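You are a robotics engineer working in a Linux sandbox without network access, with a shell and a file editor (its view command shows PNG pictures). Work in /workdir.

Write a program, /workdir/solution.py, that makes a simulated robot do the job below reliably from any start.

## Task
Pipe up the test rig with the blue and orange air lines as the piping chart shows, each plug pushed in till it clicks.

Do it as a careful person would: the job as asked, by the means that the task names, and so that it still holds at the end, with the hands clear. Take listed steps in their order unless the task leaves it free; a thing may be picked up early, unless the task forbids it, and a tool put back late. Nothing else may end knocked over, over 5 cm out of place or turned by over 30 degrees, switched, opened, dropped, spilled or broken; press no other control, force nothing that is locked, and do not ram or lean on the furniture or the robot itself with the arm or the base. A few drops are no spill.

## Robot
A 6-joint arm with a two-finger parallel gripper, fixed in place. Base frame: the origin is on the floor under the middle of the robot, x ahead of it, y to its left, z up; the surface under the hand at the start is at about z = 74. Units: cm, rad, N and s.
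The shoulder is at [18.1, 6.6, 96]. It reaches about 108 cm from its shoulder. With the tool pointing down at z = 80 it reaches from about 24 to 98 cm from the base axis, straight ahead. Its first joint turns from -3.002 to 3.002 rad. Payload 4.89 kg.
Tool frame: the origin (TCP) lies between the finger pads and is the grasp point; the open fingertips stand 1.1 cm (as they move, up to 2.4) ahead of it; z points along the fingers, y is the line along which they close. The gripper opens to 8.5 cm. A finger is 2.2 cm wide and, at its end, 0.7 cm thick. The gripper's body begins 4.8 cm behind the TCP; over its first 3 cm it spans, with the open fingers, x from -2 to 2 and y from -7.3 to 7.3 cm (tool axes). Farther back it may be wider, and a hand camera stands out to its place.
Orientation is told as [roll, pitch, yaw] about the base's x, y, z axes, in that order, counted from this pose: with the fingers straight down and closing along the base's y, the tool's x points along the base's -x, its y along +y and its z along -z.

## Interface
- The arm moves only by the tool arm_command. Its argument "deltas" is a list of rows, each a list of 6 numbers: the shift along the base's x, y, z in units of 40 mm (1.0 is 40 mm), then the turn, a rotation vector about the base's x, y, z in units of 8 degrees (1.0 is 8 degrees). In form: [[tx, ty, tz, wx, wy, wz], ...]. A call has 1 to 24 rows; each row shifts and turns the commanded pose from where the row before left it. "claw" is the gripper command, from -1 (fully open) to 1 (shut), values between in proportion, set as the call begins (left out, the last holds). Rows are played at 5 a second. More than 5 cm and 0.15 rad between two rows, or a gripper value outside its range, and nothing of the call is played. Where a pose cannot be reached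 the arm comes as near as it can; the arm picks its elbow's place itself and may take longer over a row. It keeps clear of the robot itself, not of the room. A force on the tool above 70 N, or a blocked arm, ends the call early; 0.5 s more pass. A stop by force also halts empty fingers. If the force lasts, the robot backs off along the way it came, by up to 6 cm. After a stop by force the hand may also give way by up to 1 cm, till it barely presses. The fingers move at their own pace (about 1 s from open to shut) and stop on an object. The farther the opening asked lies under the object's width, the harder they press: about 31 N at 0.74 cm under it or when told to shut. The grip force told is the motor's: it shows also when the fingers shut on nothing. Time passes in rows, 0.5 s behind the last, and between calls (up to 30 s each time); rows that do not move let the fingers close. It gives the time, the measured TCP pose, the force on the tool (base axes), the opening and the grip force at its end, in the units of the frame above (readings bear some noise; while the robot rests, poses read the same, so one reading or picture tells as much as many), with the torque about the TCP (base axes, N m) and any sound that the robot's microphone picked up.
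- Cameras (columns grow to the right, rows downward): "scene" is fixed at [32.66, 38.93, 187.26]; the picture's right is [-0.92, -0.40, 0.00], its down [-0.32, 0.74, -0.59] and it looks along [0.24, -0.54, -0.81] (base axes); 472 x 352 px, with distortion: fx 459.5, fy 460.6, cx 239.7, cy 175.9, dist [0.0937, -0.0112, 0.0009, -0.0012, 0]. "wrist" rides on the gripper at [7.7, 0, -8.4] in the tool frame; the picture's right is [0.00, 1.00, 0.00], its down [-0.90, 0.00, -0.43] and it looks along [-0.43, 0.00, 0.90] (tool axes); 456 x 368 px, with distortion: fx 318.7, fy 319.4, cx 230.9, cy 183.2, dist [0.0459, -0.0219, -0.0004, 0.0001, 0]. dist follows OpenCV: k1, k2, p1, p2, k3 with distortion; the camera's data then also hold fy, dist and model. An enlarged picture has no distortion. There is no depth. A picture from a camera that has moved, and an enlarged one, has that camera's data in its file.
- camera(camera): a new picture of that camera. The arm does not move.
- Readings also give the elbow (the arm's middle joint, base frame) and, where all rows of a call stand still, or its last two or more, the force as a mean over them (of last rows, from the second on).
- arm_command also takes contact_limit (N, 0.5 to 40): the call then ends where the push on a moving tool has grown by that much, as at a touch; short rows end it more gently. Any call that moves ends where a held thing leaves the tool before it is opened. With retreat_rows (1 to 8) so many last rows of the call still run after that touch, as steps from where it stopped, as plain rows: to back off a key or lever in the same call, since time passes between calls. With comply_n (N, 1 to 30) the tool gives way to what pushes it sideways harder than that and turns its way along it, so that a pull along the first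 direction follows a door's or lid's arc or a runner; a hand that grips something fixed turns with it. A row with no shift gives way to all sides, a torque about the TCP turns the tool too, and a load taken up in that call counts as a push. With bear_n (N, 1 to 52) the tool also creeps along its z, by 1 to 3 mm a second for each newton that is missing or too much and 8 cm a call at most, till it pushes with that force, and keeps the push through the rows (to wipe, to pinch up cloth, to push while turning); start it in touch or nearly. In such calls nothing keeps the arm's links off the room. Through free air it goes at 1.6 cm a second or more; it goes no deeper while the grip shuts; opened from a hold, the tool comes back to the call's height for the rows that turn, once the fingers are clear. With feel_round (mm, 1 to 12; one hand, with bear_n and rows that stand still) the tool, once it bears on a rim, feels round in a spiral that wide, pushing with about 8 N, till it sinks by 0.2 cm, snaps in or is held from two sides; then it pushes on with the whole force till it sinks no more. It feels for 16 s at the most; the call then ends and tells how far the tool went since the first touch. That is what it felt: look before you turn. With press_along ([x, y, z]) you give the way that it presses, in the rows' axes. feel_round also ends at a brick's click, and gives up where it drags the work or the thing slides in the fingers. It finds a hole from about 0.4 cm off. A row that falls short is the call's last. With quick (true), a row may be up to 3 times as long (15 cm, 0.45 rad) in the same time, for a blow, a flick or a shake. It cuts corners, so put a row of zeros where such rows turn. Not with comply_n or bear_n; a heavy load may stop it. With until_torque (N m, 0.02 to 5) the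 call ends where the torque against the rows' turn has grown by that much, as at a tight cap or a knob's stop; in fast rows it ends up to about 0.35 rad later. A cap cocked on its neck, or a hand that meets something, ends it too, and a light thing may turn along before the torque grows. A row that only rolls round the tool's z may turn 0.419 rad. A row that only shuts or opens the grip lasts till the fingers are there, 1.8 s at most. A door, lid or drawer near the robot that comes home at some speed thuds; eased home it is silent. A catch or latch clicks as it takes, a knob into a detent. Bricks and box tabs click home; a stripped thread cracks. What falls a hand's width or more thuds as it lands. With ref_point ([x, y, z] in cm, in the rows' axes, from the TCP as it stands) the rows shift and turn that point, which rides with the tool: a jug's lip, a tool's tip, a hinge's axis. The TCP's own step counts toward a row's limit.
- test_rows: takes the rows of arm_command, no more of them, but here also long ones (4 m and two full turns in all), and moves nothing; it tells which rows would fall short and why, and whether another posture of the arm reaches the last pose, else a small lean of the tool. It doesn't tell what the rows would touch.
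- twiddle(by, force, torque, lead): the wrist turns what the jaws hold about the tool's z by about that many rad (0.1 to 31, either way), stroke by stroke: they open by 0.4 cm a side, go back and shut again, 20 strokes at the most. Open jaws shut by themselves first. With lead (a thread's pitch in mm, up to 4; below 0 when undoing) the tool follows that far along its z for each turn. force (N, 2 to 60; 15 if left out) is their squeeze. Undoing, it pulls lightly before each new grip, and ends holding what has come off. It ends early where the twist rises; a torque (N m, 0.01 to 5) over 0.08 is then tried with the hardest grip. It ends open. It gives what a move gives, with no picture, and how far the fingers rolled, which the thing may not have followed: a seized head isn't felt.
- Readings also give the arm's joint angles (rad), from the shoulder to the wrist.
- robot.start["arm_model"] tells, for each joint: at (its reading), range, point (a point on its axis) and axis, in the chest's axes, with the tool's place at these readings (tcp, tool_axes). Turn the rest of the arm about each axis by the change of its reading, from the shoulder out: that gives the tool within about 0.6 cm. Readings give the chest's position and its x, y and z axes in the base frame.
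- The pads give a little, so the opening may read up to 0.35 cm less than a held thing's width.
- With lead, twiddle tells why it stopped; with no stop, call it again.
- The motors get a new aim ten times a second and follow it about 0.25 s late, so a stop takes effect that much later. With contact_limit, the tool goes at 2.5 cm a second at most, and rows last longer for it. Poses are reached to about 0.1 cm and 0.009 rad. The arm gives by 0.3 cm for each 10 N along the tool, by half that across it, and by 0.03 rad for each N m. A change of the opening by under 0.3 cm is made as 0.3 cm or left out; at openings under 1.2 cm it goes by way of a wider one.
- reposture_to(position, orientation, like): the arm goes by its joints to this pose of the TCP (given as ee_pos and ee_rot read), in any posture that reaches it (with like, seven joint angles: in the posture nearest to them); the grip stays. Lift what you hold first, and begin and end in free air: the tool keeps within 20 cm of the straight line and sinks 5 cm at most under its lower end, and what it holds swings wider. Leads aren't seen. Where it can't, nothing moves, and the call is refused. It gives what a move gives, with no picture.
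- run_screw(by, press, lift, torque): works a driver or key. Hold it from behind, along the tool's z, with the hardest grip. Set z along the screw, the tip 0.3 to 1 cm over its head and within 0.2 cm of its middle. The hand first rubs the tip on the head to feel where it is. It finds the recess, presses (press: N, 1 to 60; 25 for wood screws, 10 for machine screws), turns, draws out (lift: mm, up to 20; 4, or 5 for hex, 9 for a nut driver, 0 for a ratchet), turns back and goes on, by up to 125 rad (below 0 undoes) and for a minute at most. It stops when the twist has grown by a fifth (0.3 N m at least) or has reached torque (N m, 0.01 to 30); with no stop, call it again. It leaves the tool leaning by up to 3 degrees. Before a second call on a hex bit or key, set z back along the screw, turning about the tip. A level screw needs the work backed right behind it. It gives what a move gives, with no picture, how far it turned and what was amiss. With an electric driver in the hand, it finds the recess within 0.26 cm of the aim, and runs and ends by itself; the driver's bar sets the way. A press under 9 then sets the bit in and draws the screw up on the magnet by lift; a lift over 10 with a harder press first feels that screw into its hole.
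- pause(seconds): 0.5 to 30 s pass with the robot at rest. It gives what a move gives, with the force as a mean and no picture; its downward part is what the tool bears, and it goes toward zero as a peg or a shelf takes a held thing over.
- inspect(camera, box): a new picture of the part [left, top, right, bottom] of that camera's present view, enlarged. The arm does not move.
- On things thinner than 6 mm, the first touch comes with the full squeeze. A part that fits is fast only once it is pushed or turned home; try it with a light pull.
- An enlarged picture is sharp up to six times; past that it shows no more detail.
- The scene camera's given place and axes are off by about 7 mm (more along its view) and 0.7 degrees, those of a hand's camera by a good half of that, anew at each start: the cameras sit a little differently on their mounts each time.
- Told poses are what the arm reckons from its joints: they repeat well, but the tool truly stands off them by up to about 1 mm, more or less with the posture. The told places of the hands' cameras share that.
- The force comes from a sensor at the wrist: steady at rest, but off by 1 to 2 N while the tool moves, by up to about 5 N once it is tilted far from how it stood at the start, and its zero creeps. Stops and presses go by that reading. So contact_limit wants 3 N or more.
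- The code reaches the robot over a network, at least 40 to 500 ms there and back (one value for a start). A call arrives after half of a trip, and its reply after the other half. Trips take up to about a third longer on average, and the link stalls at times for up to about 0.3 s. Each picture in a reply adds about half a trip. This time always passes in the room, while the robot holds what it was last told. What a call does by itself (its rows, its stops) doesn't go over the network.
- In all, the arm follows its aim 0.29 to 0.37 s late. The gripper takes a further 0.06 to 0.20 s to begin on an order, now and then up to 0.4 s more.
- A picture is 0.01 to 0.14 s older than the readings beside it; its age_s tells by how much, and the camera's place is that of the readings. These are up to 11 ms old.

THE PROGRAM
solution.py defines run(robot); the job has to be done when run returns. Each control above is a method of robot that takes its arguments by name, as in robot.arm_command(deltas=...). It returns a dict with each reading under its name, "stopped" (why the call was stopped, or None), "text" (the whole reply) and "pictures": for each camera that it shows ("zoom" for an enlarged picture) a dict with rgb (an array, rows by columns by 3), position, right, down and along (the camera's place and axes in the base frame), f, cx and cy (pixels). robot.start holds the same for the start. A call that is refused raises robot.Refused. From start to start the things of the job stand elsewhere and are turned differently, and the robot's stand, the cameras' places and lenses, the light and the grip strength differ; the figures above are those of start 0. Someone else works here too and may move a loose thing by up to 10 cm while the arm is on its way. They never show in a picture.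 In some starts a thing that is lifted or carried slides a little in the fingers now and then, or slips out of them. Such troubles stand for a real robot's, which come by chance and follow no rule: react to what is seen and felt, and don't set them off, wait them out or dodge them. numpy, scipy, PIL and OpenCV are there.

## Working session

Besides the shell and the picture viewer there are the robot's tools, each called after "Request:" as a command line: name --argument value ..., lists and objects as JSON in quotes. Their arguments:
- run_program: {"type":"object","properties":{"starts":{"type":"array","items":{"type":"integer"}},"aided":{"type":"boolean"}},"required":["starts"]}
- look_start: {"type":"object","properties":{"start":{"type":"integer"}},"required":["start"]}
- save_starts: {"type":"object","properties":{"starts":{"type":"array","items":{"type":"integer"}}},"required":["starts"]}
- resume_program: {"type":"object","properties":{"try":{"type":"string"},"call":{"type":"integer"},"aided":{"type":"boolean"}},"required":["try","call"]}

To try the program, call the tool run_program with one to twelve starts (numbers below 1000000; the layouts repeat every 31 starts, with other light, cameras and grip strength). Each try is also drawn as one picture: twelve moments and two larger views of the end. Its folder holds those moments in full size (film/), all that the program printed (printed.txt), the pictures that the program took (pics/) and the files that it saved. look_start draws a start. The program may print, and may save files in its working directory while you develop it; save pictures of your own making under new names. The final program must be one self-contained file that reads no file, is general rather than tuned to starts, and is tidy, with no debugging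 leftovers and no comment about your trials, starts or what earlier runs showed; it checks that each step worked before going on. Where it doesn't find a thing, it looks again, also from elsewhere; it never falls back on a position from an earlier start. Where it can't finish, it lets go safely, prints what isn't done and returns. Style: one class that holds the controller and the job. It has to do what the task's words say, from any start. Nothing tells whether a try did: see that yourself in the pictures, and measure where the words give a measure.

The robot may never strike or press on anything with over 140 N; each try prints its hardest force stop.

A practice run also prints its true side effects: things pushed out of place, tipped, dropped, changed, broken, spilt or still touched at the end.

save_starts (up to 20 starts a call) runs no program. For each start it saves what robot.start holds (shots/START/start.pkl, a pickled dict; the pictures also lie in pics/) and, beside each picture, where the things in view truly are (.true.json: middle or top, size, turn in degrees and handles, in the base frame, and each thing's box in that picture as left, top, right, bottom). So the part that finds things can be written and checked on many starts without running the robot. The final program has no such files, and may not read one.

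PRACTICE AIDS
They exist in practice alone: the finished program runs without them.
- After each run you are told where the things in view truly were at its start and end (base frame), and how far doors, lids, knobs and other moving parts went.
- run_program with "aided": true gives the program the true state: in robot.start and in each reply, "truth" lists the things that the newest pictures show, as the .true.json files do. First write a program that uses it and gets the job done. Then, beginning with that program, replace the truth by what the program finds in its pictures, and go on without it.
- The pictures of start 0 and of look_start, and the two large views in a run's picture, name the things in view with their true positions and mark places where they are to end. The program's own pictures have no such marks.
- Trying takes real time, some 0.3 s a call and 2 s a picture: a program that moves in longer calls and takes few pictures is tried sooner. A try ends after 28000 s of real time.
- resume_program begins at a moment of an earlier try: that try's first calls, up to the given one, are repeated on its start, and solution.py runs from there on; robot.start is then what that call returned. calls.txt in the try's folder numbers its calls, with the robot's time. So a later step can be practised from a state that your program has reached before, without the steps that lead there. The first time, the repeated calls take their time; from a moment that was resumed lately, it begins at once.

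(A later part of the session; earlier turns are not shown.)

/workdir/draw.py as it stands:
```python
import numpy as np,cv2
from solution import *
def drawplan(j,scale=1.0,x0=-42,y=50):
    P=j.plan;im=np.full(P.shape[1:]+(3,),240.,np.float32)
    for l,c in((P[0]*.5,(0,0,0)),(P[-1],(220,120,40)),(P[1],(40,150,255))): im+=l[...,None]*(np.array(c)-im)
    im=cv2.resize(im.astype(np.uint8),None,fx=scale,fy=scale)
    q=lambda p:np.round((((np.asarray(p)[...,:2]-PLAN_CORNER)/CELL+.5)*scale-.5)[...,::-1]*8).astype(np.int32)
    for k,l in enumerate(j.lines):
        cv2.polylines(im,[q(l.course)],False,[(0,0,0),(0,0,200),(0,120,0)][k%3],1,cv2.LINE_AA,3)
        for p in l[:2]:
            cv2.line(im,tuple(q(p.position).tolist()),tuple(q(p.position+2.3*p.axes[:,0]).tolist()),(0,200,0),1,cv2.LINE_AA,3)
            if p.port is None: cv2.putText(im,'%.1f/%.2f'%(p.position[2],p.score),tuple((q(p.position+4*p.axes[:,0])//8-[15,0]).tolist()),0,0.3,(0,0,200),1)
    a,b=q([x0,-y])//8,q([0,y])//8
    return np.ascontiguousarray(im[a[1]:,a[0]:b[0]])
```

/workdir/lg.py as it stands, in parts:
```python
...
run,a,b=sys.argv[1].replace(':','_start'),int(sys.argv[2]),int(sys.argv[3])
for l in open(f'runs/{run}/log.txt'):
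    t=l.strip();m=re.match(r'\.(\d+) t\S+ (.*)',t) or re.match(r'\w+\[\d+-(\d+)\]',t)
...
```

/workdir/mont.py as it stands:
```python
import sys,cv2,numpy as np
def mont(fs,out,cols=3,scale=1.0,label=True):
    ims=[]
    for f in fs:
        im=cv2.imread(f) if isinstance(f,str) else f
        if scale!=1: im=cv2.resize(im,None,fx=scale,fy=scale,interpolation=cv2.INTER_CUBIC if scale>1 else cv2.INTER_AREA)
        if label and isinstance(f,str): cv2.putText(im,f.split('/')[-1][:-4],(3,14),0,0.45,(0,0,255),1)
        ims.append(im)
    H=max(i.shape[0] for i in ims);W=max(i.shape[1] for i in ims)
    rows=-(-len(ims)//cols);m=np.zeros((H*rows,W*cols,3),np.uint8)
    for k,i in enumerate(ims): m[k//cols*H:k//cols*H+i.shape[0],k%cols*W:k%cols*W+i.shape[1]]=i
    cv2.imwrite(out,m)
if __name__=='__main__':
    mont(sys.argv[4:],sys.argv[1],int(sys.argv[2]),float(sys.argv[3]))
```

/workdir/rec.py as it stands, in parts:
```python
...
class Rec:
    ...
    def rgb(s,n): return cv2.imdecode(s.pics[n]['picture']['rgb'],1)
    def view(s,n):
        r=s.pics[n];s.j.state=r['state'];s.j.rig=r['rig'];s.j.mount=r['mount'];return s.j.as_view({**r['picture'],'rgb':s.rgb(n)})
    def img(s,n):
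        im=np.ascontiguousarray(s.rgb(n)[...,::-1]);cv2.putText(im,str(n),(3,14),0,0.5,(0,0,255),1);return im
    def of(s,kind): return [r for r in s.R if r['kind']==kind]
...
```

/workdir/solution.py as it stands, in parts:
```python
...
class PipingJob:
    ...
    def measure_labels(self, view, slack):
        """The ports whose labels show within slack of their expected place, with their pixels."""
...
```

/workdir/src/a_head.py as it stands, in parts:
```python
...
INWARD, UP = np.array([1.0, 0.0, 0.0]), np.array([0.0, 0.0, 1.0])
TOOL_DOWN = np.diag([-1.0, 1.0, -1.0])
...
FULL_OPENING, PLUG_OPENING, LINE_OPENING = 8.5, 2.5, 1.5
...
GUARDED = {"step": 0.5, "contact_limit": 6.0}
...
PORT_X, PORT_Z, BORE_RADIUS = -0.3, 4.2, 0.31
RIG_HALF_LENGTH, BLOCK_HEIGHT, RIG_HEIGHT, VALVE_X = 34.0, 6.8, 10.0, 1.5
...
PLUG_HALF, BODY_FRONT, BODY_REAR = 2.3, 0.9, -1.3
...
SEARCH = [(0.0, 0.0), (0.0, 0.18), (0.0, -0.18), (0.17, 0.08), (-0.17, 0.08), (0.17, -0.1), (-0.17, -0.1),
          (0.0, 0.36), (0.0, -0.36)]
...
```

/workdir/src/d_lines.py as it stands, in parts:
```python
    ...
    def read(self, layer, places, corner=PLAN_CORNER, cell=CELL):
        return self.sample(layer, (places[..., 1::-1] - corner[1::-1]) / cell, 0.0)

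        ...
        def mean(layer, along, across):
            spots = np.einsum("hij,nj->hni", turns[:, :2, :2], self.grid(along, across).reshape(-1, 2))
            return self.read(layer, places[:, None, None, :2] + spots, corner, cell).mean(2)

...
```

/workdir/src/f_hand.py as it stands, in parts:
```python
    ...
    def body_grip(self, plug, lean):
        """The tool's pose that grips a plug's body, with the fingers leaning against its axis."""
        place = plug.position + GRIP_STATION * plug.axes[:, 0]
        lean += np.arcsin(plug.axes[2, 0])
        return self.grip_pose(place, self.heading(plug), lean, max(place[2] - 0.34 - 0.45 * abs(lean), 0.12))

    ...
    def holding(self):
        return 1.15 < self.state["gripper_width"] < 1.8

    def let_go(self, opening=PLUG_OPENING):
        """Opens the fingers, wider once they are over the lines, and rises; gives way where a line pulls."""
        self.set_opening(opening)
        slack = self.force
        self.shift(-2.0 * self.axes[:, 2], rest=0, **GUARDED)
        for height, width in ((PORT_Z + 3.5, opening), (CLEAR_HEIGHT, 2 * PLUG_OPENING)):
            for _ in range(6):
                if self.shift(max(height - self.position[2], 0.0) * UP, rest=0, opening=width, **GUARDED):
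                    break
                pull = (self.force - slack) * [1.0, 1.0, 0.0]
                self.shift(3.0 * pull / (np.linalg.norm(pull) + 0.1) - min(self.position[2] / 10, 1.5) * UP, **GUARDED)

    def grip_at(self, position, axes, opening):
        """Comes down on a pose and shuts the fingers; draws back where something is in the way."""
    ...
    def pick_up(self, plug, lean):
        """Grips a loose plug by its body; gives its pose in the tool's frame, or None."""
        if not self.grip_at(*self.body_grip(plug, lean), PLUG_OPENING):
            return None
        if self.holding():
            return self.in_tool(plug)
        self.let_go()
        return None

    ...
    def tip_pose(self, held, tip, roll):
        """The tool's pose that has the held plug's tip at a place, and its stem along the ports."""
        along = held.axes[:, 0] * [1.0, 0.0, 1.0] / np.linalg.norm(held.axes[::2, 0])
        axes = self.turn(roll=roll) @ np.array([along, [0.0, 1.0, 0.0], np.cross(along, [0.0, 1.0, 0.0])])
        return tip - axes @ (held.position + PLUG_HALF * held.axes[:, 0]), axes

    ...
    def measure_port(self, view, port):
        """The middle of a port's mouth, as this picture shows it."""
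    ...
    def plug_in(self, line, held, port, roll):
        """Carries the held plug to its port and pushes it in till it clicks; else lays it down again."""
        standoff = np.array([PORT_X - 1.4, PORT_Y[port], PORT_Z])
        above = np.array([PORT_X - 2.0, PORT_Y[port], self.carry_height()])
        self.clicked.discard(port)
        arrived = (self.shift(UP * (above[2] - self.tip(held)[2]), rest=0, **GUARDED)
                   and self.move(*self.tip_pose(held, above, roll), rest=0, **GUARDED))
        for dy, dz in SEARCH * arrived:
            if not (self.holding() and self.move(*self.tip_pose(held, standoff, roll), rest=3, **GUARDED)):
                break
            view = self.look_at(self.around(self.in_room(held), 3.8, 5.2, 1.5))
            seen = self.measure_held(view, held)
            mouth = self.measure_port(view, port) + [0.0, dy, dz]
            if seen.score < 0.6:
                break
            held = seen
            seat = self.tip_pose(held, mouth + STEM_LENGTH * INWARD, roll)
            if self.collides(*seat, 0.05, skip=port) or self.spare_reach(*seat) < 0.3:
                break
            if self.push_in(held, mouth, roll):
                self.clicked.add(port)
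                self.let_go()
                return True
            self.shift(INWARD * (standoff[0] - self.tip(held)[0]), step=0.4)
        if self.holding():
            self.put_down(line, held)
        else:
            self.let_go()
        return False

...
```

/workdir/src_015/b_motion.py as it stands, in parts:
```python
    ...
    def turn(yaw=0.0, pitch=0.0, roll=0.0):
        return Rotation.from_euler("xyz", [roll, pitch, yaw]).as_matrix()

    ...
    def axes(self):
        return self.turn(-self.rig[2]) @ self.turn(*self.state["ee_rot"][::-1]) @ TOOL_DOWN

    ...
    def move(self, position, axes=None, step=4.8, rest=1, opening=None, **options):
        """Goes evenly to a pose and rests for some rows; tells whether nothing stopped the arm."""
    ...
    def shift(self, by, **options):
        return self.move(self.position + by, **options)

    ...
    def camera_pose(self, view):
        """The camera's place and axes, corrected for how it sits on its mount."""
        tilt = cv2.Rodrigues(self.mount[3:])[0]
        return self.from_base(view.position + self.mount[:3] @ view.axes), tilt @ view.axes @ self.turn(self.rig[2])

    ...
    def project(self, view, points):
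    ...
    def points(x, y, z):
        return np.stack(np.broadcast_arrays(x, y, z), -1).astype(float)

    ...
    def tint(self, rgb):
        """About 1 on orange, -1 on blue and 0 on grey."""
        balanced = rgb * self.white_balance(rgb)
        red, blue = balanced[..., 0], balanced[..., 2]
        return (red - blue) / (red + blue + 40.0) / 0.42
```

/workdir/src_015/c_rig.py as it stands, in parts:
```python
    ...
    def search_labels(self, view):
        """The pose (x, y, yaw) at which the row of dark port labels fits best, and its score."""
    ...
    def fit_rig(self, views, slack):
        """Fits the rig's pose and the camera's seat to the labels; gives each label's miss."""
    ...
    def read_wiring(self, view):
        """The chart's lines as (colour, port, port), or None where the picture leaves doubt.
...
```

```bash
cd /workdir && cat > t14.py <<'E'
from rec import *
import re
rows=[]
for d in sorted(glob.glob('runs/017*')+glob.glob('runs/015*')):
    r=Rec(d[5:].replace('_start',':'));j=r.j;L={}
    for l in open(d+'/log.txt'):
        m=re.match(r'\s*\.(\d+) t\S+ \[.*?\] \[(.*?)\] \[(.*?)\] \[(.*?)\]',l)
        if m: L[int(m[1])]=[np.array(x.replace(',',' ').split(),float) for x in m.groups()[1:]]
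    yaw=list(r.pics.values())[-1]['rig'][2];E=[]
    def tip(n,held,back=0):
        p,rot,f=L[n];ax=j.turn(-yaw)@j.turn(*rot[::-1])@TOOL_DOWN
        return p+ax@(held.position+(PLUG_HALF-back)*held.axes[:,0])
    for e in r.of('push_in'):
        held,mouth,roll=e['args']
        if e['result']:
            k=[n for n in range(e['n0']+1,e['n']+1)];pre=[n for n in k if abs(tip(n,held)[0]-mouth[0]+0.35)<0.2][-1]
            E.append([*(tip(e['n'],held,1.4)-mouth)[1:],*(tip(pre,held)-mouth)[1:],mouth[2]-PORT_Z,*(L[e['n']][2]-L[pre][2])[1:]])
    E=np.array(E);rows.append(E);print(d[5:],E.mean(0)[[0,1,4]],E.std(0)[[0,1,4]])
E=np.vstack(rows);print(E.mean(0),E.std(0))
E
python3 t14.py
```

```text
015_start0 [-0.01 -0.03  0.01] [0.02 0.03 0.02]
015_start1 [ 0.   -0.06  0.01] [0.02 0.04 0.02]
015_start2 [ 0.   -0.04  0.01] [0.01 0.03 0.02]
015_start3 [-0.   -0.04  0.01] [0.02 0.02 0.02]
015_start4 [ 0.   -0.05  0.02] [0.02 0.03 0.02]
015_start5 [ 0.01 -0.03 -0.  ] [0.02 0.05 0.02]
015_start7 [ 0.01 -0.06  0.01] [0.02 0.04 0.02]
015_start9 [-0.01 -0.03 -0.  ] [0.02 0.02 0.02]
017_start1 [-0.   -0.06  0.01] [0.01 0.03 0.02]
017_start10 [ 0.   -0.08  0.02] [0.02 0.05 0.02]
017_start11 [ 0.   -0.05 -0.  ] [0.02 0.03 0.02]
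017_start12 [-0.02 -0.04  0.02] [0.02 0.02 0.01]
017_start13 [-0.01 -0.1   0.02] [0.02 0.04 0.01]
017_start14 [-0.02 -0.02  0.01] [0.04 0.04 0.03]
017_start15 [-0.01 -0.07  0.01] [0.02 0.03 0.01]
017_start16 [-0.   -0.03 -0.01] [0.02 0.03 0.02]
017_start17 [ 0.01 -0.04  0.02] [0.02 0.07 0.07]
017_start18 [-0.01 -0.01 -0.01] [0.02 0.05 0.05]
017_start6 [-0.01 -0.03 -0.01] [0.02 0.02 0.01]
017_start8 [-0.   -0.04  0.  ] [0.01 0.03 0.03]
[-0.   -0.04 -0.    0.    0.01 -0.05 -1.27] [0.02 0.04 0.03 0.03 0.03 1.04 1.53]
```

```bash
cd /workdir && cat >> t14.py <<'E'
for d,E in zip(sorted(glob.glob('runs/017*')+glob.glob('runs/015*')),rows):
    if d[5:] in('017_start17','017_start18','017_start13'): print(E[:,4],'\n',E[:,1]+E[:,4])
E=np.vstack(rows);s=E[:,1]+E[:,4];print('nominal',s.mean(),s.std(),np.percentile(s,[0,1,99,100]),'measured',np.percentile(E[:,1],[0,1,99,100]))
ims=[]
for run,ns in(('017:17',[72,381]),('017:18',[360,427])):
    r=Rec(run)
    for n in ns: ims.append(r.img(min(r.pics,key=lambda k:abs(k-n))))
mont(ims,'v/a.png',4,0.8)
E
python3 t14.py | tail -7
```

```text
[0.02 0.02 0.04 0.02 0.   0.04 0.02 0.02 0.   0.02 0.04 0.02] 
 [-0.16 -0.07 -0.11 -0.05 -0.13 -0.08 -0.07 -0.09 -0.   -0.05 -0.05 -0.04]
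[-0.04  0.16 -0.02  0.   -0.02  0.   -0.02 -0.02 -0.02  0.    0.2   0.  ] 
 [ 0.01 -0.01 -0.03 -0.02 -0.05  0.   -0.01 -0.07 -0.03 -0.02  0.01  0.  ]
[-0.02 -0.04 -0.02 -0.02 -0.02 -0.02 -0.02 -0.02  0.14 -0.04 -0.04 -0.02] 
 [-0.04 -0.04 -0.03 -0.02 -0.03 -0.03 -0.02  0.02 -0.02 -0.03  0.02 -0.04]
nominal -0.036317380392966385 0.034509586978514646 [-0.16 -0.14  0.04  0.08] measured [-0.19 -0.17  0.05  0.06]
```

```bash
cd /workdir && cat > t15.py <<'E'
from rec import *
import re
rows=[]
for d in sorted(glob.glob('runs/017*')+glob.glob('runs/015*')):
    r=Rec(d[5:].replace('_start',':'));j=r.j;L={}
    for l in open(d+'/log.txt'):
        m=re.match(r'\s*\.(\d+) t\S+ \[.*?\] \[(.*?)\] \[(.*?)\] \[(.*?)\] (\S+)',l)
        if m: L[int(m[1])]=[np.array(x.replace(',',' ').split(),float) for x in m.groups()[1:]]
    ok={e['n0']:e['result'] for e in r.of('plug_in')}
    for e in r.of('pick_up'):
        if e['result'] is None: continue
        f=L[e['n']][2]-L[e['n0']+1][2];w=L[e['n']][3][0];rows.append([np.linalg.norm(f),w])
        if np.linalg.norm(f)>3.5 or abs(w-1.6)>0.08: print(d[5:],e['n'],f,w,ok[e['n']])
print(np.percentile(rows,[50,90,99],axis=0))
E
python3 t15.py; grep -B3 -A6 'measure_rig.*False' runs/017_start10/log.txt | cut -c1-170; cat src/c_rig.py
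```

```text
017_start12 462 [-1.21 -0.28  3.68] 1.6 True
017_start13 355 [-1.31  1.72  8.18] 1.4 False
017_start15 302 [1.03 1.95 3.38] 1.6 True
[[0.6  1.6 ]
 [1.11 1.61]
 [3.5  1.64]]
      .1 t2.7 [30.42 -5.31 14.19] [ 58.05 -49.74  47.58] [0.0, 0.0, 0.003] [0.41, 0.64, 0.88] 8.51  
      .3 t5.4 [-12.95  17.54 -15.04] [ 45.07 -32.11  32.54] [0.0, -0.696, -0.003] [-1.17, 0.2, -2.99] 8.51  
      .5 t7.4 [ 8.02 -5.13 -8.13] [-20.9   -0.02  24.38] [0.005, -0.609, 0.007] [-0.28, -0.44, -2.49] 8.51  
  measure_rig[4-6] () -> False
      .7 t9.5 [-7.99 -9.94  8.16] [ 45.08 -47.24  32.57] [-0.003, -0.698, 0.0] [-1.06, -0.09, -2.71] 8.51  
      .9 t11.8 [ 7.98  9.88 -8.16] [-20.93  -0.01  24.41] [0.005, -0.6, 0.005] [-0.5, -0.3, -2.45] 8.51  
      .11 t14.3 [12.45 20.15 -8.66] [-8.96 20.02 15.79] [-0.004, -0.353, 0.012] [-0.24, 0.12, -1.42] 8.51  
      .13 t16.9 [ 1.4  -5.54 -2.02] [-8.13 14.63 13.69] [0.005, -0.244, -0.597] [-0.3, 0.08, -0.93] 8.51  
      .15 t19.4 [  3.52 -14.74  -0.28] [-4.41 -0.03 13.39] [-0.007, -0.101, 0.01] [0.26, 0.19, -0.15] 8.51  
      .17 t22.1 [ -3.79 -11.62   1.87] [ -8.19 -11.62  15.3 ] [0.007, -0.401, 0.546] [-0.13, 0.44, -1.05] 8.51  
    # ------------------------------------------------------------------ the rig

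    def middle_of_lines(self, view, otherwise):
        pixels = np.argwhere((self.tint(view.rgb) > 0.75) & (view.rgb[..., 0] > 110))[:, ::-1]
        if len(pixels) < 30:
            return otherwise
        return np.median(self.on_table(view, pixels), axis=0)

    def search_labels(self, view):
        """The pose (x, y, yaw) at which the row of dark port labels fits best, and its score."""
        cell = 0.25
        places = self.camera_pose(view)[0][:2] + self.grid(np.arange(10, 90, cell), np.arange(-70, 70, cell))
        grey = view.rgb.mean(2)

        def level(height, width):
            points = self.points(places[..., 0], places[..., 1], LABEL_Z + height)
            return cv2.blur(self.sample(grey, self.project(view, points), 128.0), (width, 1))

        dark = (level(-0.4, 9) + level(0.0, 9) + level(0.4, 9)) / 3
        gap = level(0.0, 3)
        light = np.min([level(-0.8, 9), level(0.8, 9), np.roll(gap, 8, 1), np.roll(gap, -8, 1)], axis=0)
        contrast = np.clip((light - dark) / (light + dark + 20), -0.1, 0.25)
        best = (-np.inf, None)
        for yaw in np.radians(np.arange(-20, 20.1, 0.5)):
            steps = np.round(np.outer(PORT_Y, [-np.sin(yaw), np.cos(yaw)]) / cell).astype(int)
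            score = sum(np.roll(contrast, -step, (0, 1)) for step in steps) / len(steps)
            index = np.unravel_index(score.argmax(), score.shape)
            if score[index] > best[0]:
                best = (score[index], np.r_[places[index], yaw])
        return best

    def measure_labels(self, view, slack):
        """The ports whose labels show within slack of their expected place, with their pixels."""
        cell = 0.03
        offsets = self.grid(np.arange(-57, 58) * cell, np.arange(-25, 26) * cell)
        outward = (np.abs(offsets) - LABEL_HALF).max(2)
        pattern = (np.sin(outward / 0.17 * np.pi) * (np.abs(outward) < 0.17)).astype(np.float32)
        pattern[pattern < 0] *= pattern[pattern > 0].sum() / -pattern[pattern < 0].sum()
        pad = int(slack / cell)
        window = self.grid(np.arange(-57 - pad, 58 + pad) * cell, np.arange(-25 - pad, 26 + pad) * cell)
        grey, found = view.rgb.mean(2), []
        for port, y in enumerate(PORT_Y):
            points = self.points(0.0, y + window[..., 0], LABEL_Z + window[..., 1])
            patch = self.sample(grey, self.project(view, points))
            if np.isnan(patch).any():
                continue
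            score = cv2.matchTemplate(patch, pattern, cv2.TM_CCORR)
            i, j = np.unravel_index(score.argmax(), score.shape)
            if min(i, j) == 0 or max(i, j) == 2 * pad:
                continue
            seen = (patch[i:i + pattern.shape[0], j:j + pattern.shape[1]])[pattern != 0]
            if np.corrcoef(seen, pattern[pattern != 0])[0, 1] < 0.6:
                continue
            peak = np.array([i + self.vertex(score[i - 1:i + 2, j]), j + self.vertex(score[i, j - 1:j + 2])])
            dy, dz = (peak - pad) * cell
            found.append((port, self.project(view, self.points(0.0, y + dy, LABEL_Z + dz))))
        return found

    @staticmethod
    def vertex(three):
        """How far the top of the parabola through three values lies from the middle one."""
        bend = np.minimum(three[0] - 2 * three[1] + three[2], -1e-9)
        return np.clip(0.5 * (three[0] - three[2]) / bend, -0.5, 0.5)

    def fit_rig(self, views, slack):
        """Fits the rig's pose and the camera's seat to the labels; gives each label's miss."""
        sightings = [(view, *map(np.array, zip(*found)))
                     for view in views if (found := self.measure_labels(view, slack))]
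        if not sightings:
            return np.zeros(0)

        def misses(values):
            self.rig, self.mount = values[:3], values[3:]
            rows = []
            for view, ports, pixels in sightings:
                points = self.points(0.0, PORT_Y[ports], LABEL_Z)
                rows.append((self.project(view, points) - pixels) / self.pixels_per_cm(view, points)[:, None])
            return np.vstack(rows)

        def residuals(values):
            return np.r_[misses(values).ravel() / 0.04, values[3:6] / 0.4, values[6:] / 0.007]

        fit = least_squares(residuals, np.r_[self.rig, self.mount], loss="soft_l1", x_scale="jac")
        return np.linalg.norm(misses(fit.x), axis=1)

    def find_rig(self):
        """Finds the rig behind the lines, then measures it and the camera's seat from close by."""
        middle = self.middle_of_lines(self.as_view(self.robot.start["pictures"]["wrist"]), self.position)
        self.view_from(np.r_[middle[0] - 12, middle[1], 56.0])
        middle = self.middle_of_lines(self.look(), middle)
        for dx, dy in ((0, 0), (0, -15), (0, 15), (10, 0), (-8, 0), (10, -25), (10, 25)):
            self.rig, self.mount = np.zeros(3), np.zeros(6)
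            self.view_from(np.r_[max(middle[0] - 28 + dx, 28), middle[1] + dy, 34.0], pitch=-0.7)
            score, self.rig = self.search_labels(self.look())
            if score > 0.04 and self.measure_rig():
                return True
        return False

    def measure_rig(self):
        views = []
        for x, y, z, yaw, pitch in ((-32, 0, 27, 0.0, -0.6), (-19, 20, 21, 0.0, -0.35),
                                    (-16, 20, 20, -0.6, -0.25), (-13, 0, 21, 0.0, -0.1),
                                    (-17, -17, 20, 0.55, -0.4), (-19, -16, 21, -0.3, -0.4)):
            self.view_from(np.array([x, y, z]), yaw, pitch)
            views.append(self.look())
            if len(self.fit_rig(views, 0.9)) < 6:
                return False
        misses = self.fit_rig(views, 0.25)
        return len(misses) >= 24 and np.median(misses) < 0.08

    # ------------------------------------------------------------------ the chart

    def read_wiring(self, view):
        """The chart's lines as (colour, port, port), or None where the picture leaves doubt.

        The chart draws the ports as a row of dots in the rig's order. A line runs down from
        its dot, across and up to the other dot; the hand camera sees that upside down.
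        """
        grey, tint = view.rgb.max(2), self.tint(view.rgb)
        paper = cv2.dilate(cv2.blur(grey, (5, 5)), np.ones((25, 25)))
        ink = cv2.GaussianBlur(grey / (paper + 1), (0, 0), 2.0)
        spots = np.argwhere((ink == cv2.erode(ink, np.ones((7, 7)))) & (ink < 0.6))[:, ::-1]
        angles = np.radians(np.arange(-30, 30.1, 1.0))
        reach = np.arange(6.0, 200.0)
        rays = np.stack([np.sin(angles), -np.cos(angles)], -1)[:, None] * reach[:, None]
        dots = []
        for spot in spots:
            along = self.sample(tint, spot + rays, 0.0)
            for colour in (BLUE, ORANGE):
                drawn = ndimage.binary_closing(np.pad(along * colour > 0.3, ((0, 0), (4, 4))), np.ones((1, 8)))
                run = np.cumprod(drawn[:, 4:-4], axis=1)
                best = (run * along * colour).sum(1).argmax()
                if run[best].sum() >= 8:
                    dots.append((spot, colour, spot + rays[best, max(run[best].sum() - 3, 0)]))
        if len(dots) < len(PORT_Y):
            return None
        places = np.array([spot for spot, _, _ in dots], float)
        rows = [np.abs((places - a) @ [b[1] - a[1], a[0] - b[0]]) < 3.5 * np.linalg.norm(b - a)
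                for a, b in combinations(places, 2)]
        dots = sorted((dot for dot, kept in zip(dots, max(rows, key=np.sum)) if kept), key=lambda dot: -dot[0][0])
        if len(dots) != len(PORT_Y):
            return None
        wiring = []
        for colour in (BLUE, ORANGE):
            drawn = cv2.dilate(tint * colour, np.ones((3, 3))) > 0.3
            for a, b in combinations([port for port, dot in enumerate(dots) if dot[1] == colour], 2):
                across = np.linspace(dots[a][2], dots[b][2], 100)
                if self.sample(drawn.astype(np.float32), across, 0.0).mean() > 0.85:
                    wiring.append((colour, a, b))
        ports = sorted(port for _, a, b in wiring for port in (a, b))
        return wiring if ports == list(range(len(PORT_Y))) else None

    def read_chart(self):
        """Reads the chart behind the rig until two pictures agree."""
        readings = []
        for x, y, z in ((-22, 0, 34), (-16, -6, 32), (-16, 6, 32), (-10, 0, 34), (-24, -12, 38), (-24, 12, 38)):
            self.view_from(np.array([x, y, z]), pitch=-1.05)
            view = self.look()
            lit = view.rgb.max(2) > 0.5 * np.percentile(view.rgb, 95)
            pixels = np.argwhere((self.tint(view.rgb) > 0.45) & lit)[:, ::-1]
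            pixels = pixels[pixels[:, 1] > self.project(view, self.points(0.0, y, RIG_HEIGHT))[1]]
            if len(pixels) < 50:
                continue
            corners = np.percentile(pixels, [0.5, 99.5], axis=0)
            wiring = self.read_wiring(self.enlarge(corners + np.ptp(corners[:, 0]) * np.array([[-0.17], [0.17]])))
            if wiring and wiring in readings:
                self.wiring = wiring
                return True
            readings.append(wiring)
        return False
```

```bash
cd /workdir && cat > t16.py <<'E'
from rec import *
ims=[]
for run in('017:17','015:2','015:4','015:9'):
    r=Rec(run)
    for e in r.of('read_wiring'):
        if e['result'] is None: ims.append(r.img(e['n']));print(run,e['n'])
r=Rec('017:10');ims+=[r.img(4),r.img(6)]
for n in(4,8):
    v=r.view(n);r.j.rig=np.zeros(3);r.j.mount=np.zeros(6);print(r.j.search_labels(v))
print(list(r.pics.values())[-1]['rig'])
mont(ims,'v/a.png',3)
E
python3 t16.py
```

```text
017:17 22
015:2 22
015:4 22
015:9 22
(np.float32(0.14437704), array([ 73.99, -37.06,   0.01]))
(np.float32(0.114923835), array([ 73.96, -37.18,   0.01]))
[ 74.7  -37.52   0.  ]
```

View /workdir/v/a.png

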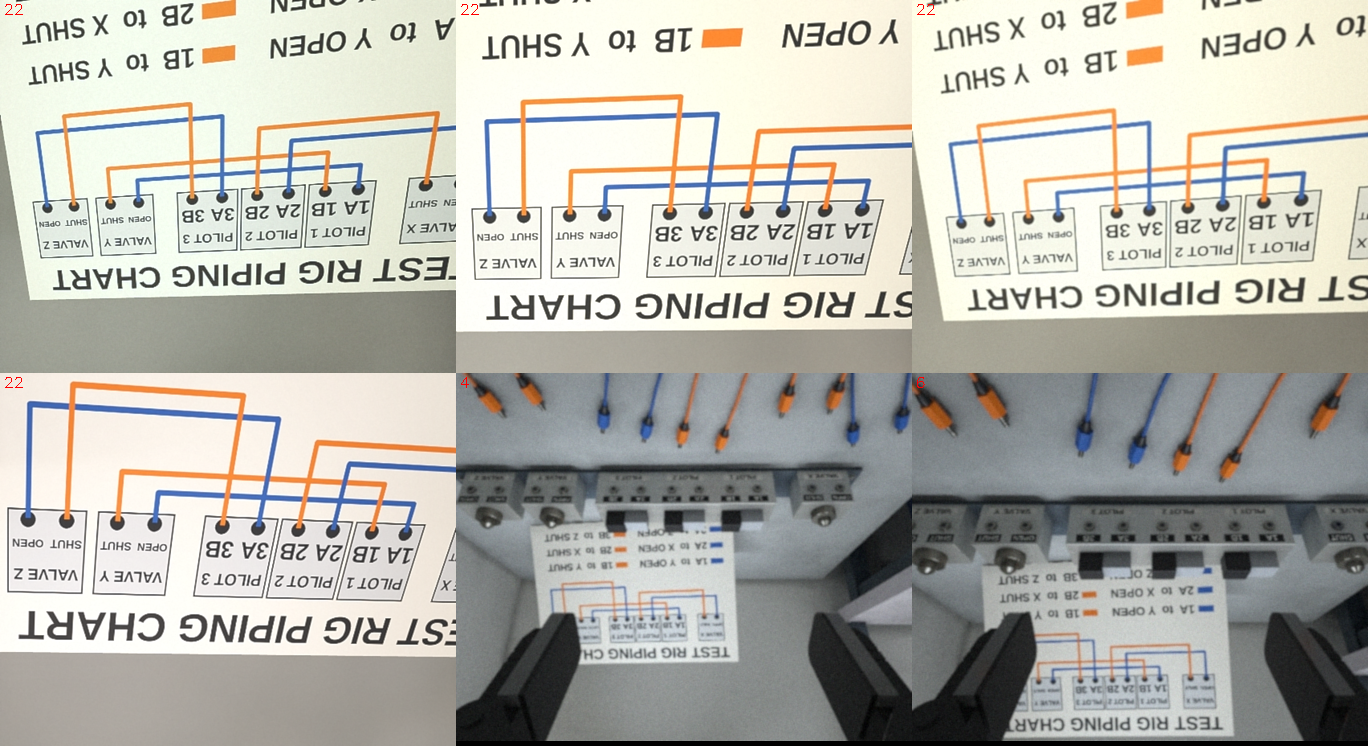

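```bash
cd /workdir && cat > t16.py <<'E'
from rec import *
for d in sorted(glob.glob('runs/017*')+glob.glob('runs/015*')):
    r=Rec(d[5:].replace('_start',':'));j=r.j
    e=r.of('measure_rig')[0];n=e['n0']+2;v=r.view(n);rig0=j.rig.copy()
    out=[]
    for slack in(0.9,1.2):
        j.rig,j.mount=rig0.copy(),np.zeros(6);m=j.fit_rig([v],slack);out.append('%d/%.2f'%(len(m),np.median(m)))
    # chart at smaller scales
    e=[e for e in r.of('read_wiring') if e['result']][0];v=r.view(e['n']);rgb=v.rgb;res=''
    for s in(1.15,1,0.85,0.75,0.65):
        M=cv2.getRotationMatrix2D((228,184),0,s);v.rgb=cv2.warpAffine(rgb,M,rgb.shape[1::-1],borderMode=cv2.BORDER_REPLICATE);w=j.read_wiring(v)
        res+='.' if w is None else 'Y' if w==j.wiring else 'X'
    bx=[]
    for n in [n for n,p in r.pics.items() if p['stack']==[] and n<40][:2]:
        view=r.view(n);lit = view.rgb.max(2) > 0.5 * np.percentile(view.rgb, 95)
        for th in(0.45,0.3):
            px=np.argwhere((j.tint(view.rgb) > th) & lit)[:, ::-1];px=px[px[:,1]>j.project(view,j.points(0.,j.camera_pose(view)[0][1],RIG_HEIGHT))[1]]
            bx.append(np.percentile(px,[0.5,99.5],axis=0).T.ravel().astype(int).tolist())
    print(d[5:],out,res,str(bx).replace(', ',' '))
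E
python3 t16.py
```

```text
015_start0 ['9/0.00', '8/0.00'] .YYYY [[138 326 6 114] [138 326 6 114] [58 399 15 208] [58 399 15 207]]
015_start1 ['9/0.00', '8/0.01'] .YYYY [[136 324 9 113] [136 324 9 113] [59 398 20 206] [59 398 19 206]]
015_start2 ['9/0.01', '8/0.01'] .YYYY [[211 409 0 109] [211 409 0 109] [58 398 3 188] [58 398 3 188]]
015_start3 ['8/0.01', '8/0.01'] .YYYY [[94 277 13 112] [93 277 13 112] [58 399 26 210] [57 399 26 210]]
015_start4 ['8/0.01', '8/0.01'] .YYY. [[200 396 11 119] [200 396 11 119] [57 399 21 208] [57 399 21 208]]
015_start5 ['8/0.00', '7/0.00'] .YYYY [[154 330 0 118] [153 331 0 118] [58 398 0 228] [57 398 0 228]]
015_start7 ['8/0.01', '8/0.01'] .YYYY [[211 380 6 115] [211 380 6 115] [59 398 15 233] [59 398 15 233]]
015_start9 ['9/0.00', '8/0.01'] .YYYY [[181 401 0 93] [180 402 0 93] [58 400 0 146] [57 400 0 146]]
017_start1 ['9/0.01', '8/0.01'] .YYYY [[137 323 11 115] [136 324 10 114] [58 399 24 211] [58 399 24 211]]
017_start10 ['5/0.02', '5/0.02'] .YYYY [[83 289 12 102] [82 290 12 102] [57 398 23 172] [57 399 22 172]]
017_start11 ['8/0.01', '8/0.01'] .YYYY [[116 292 0 119] [116 292 0 119] [58 398 1 231] [58 398 1 231]]
017_start12 ['9/0.01', '8/0.01'] .YYYY [[122 313 5 110] [122 313 5 110] [58 399 11 198] [58 399 11 197]]
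017_start13 ['7/0.01', '6/0.01'] .YYY. [[129 341 2 100] [129 342 2 99] [58 399 7 162] [58 399 7 161]]
017_start14 ['9/0.01', '8/0.00'] .YYYY [[133 341 15 108] [133 342 15 108] [58 399 27 179] [58 399 27 178]]
017_start15 ['8/0.00', '8/0.00'] .YYYY [[129 297 0 121] [129 299 0 121] [58 402 0 245] [58 402 0 245]]
017_start16 ['8/0.01', '8/0.01'] .YYYY [[111 295 11 113] [111 296 11 113] [57 400 24 210] [57 400 23 210]]
017_start17 ['8/0.01', '8/0.01'] .YYYY [[187 376 12 116] [186 377 12 116] [57 398 24 210] [57 398 24 210]]
017_start18 ['9/0.01', '8/0.01'] YYYYY [[200 375 15 118] [200 375 15 118] [59 399 0 233] [59 399 0 233]]
017_start6 ['8/0.01', '8/0.01'] YYYYY [[47 271 2 100] [47 271 1 100] [58 397 6 155] [58 397 5 154]]
017_start8 ['8/0.00', '8/0.00'] .YYYY [[36 262 0 95] [36 262 0 95] [55 398 0 147] [55 399 0 146]]
```

```bash
cd /workdir && cat > t16.py <<'E'
from rec import *
import solution
for run in('017:10','017:13','017:1','017:6','017:16'):
    r=Rec(run);j=r.j;e=r.of('measure_rig')[-1];ns=[n for n in r.pics if e['n0']<n<=e['n']];V=[r.view(n) for n in ns];r.view(max(r.pics))
    C=[];cc=np.corrcoef
    def spy(a,b): c=cc(a,b);C.append(c[0,1]);return c
    np.corrcoef=spy;print(run,[len(j.measure_labels(v,0.25)) for v in V],end=' ');C.clear();j.measure_labels(V[0],0.9);print(np.array(C),end=' ')
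    C.clear();j.rig=j.rig+[0,2.1,0];[j.measure_labels(v,0.9) for v in V[:2]];j.rig=j.rig+[3,-2.1,0];[j.measure_labels(v,0.9) for v in V[:2]];print('false',np.sort(C)[::-1][:5]);np.corrcoef=cc
E
python3 t16.py
```

```text
017:10 [10, 5, 4, 4, 5, 4] [0.72 0.71 0.7  0.63 0.67 0.78 0.73 0.75 0.8 ] false [0.5  0.43 0.43 0.43 0.41]
017:13 [6, 5, 5, 5, 5, 4] [0.69 0.61 0.72 0.57 0.59 0.6  0.76 0.71 0.71] false [0.47 0.43 0.42 0.42 0.41]
017:1 [10, 5, 4, 4, 5, 4] [0.84 0.82 0.82 0.82 0.85 0.84 0.85 0.85] false [0.55 0.49 0.47 0.47 0.47]
017:6 [9, 5, 4, 5, 6, 4] [0.84 0.86 0.86 0.84 0.84 0.84 0.86 0.87] false [0.55 0.52 0.51 0.48 0.47]
017:16 [10, 5, 5, 5, 6, 4] [0.84 0.83 0.85 0.85 0.85 0.85 0.87 0.87 0.86] false [0.58 0.53 0.52 0.51 0.48]
```

```bash
cd /workdir && python3 - <<'E'
def sub(p,*pairs):
    s=open(p).read()
    for a,b in pairs:
        assert s.count(a)==1,a
        s=s.replace(a,b)
    open(p,'w').write(s)
sub('src/c_rig.py',("[0, 1] < 0.6:","[0, 1] < 0.52:"),("views, 0.9)) < 6","views, 0.9)) < 5"),("[[-0.17], [0.17]]","[[-0.22], [0.22]]"))
sub('src/f_hand.py',
("""        if not self.grip_at(*self.body_grip(plug, lean), PLUG_OPENING):
            return None
        if self.holding():
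""","""        free = self.force
        if not self.grip_at(*self.body_grip(plug, lean), PLUG_OPENING):
            return None
        if self.holding() and np.linalg.norm(self.force - free) < 6.0:
"""),
("""rest=0, **GUARDED)
                   and self.move(*self.tip_pose(held, above, roll), rest=0, **GUARDED))
        for dy, dz in SEARCH * arrived:
""","""rest=0, **GUARDED) and self.holding()
                   and self.move(*self.tip_pose(held, above, roll), rest=0, **GUARDED))
        misses = 0
        for _ in range(len(SEARCH) if arrived else 0):
"""),
("""            mouth = self.measure_port(view, port) + [0.0, dy, dz]
            if seen.score < 0.6:
                break
            held = seen
""","""            if seen.score < 0.6:
                break
            if np.linalg.norm(seen.position - held.position) > 0.12:
                misses = 0
            held, mouth = seen, self.measure_port(view, port) + [0.0, *SEARCH[misses]]
"""),
("""                return True
            self.shift(INWARD * (standoff""","""                return True
            misses += 1
            self.shift(INWARD * (standoff"""))
E
./build.sh && python3 t10.py >/dev/null && python3 t16.py | cut -c1-40 && ./build.sh src/z_dev.py
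```

```text
017:10 [10, 5, 4, 4, 5, 4] [0.72 0.71 0.
017:13 [10, 5, 5, 5, 5, 4] [0.69 0.61 0.
017:1 [10, 5, 5, 4, 5, 4] [0.84 0.82 0.8
017:6 [9, 5, 5, 5, 6, 4] [0.84 0.86 0.86
017:16 [10, 5, 5, 5, 6, 4] [0.84 0.83 0.
```

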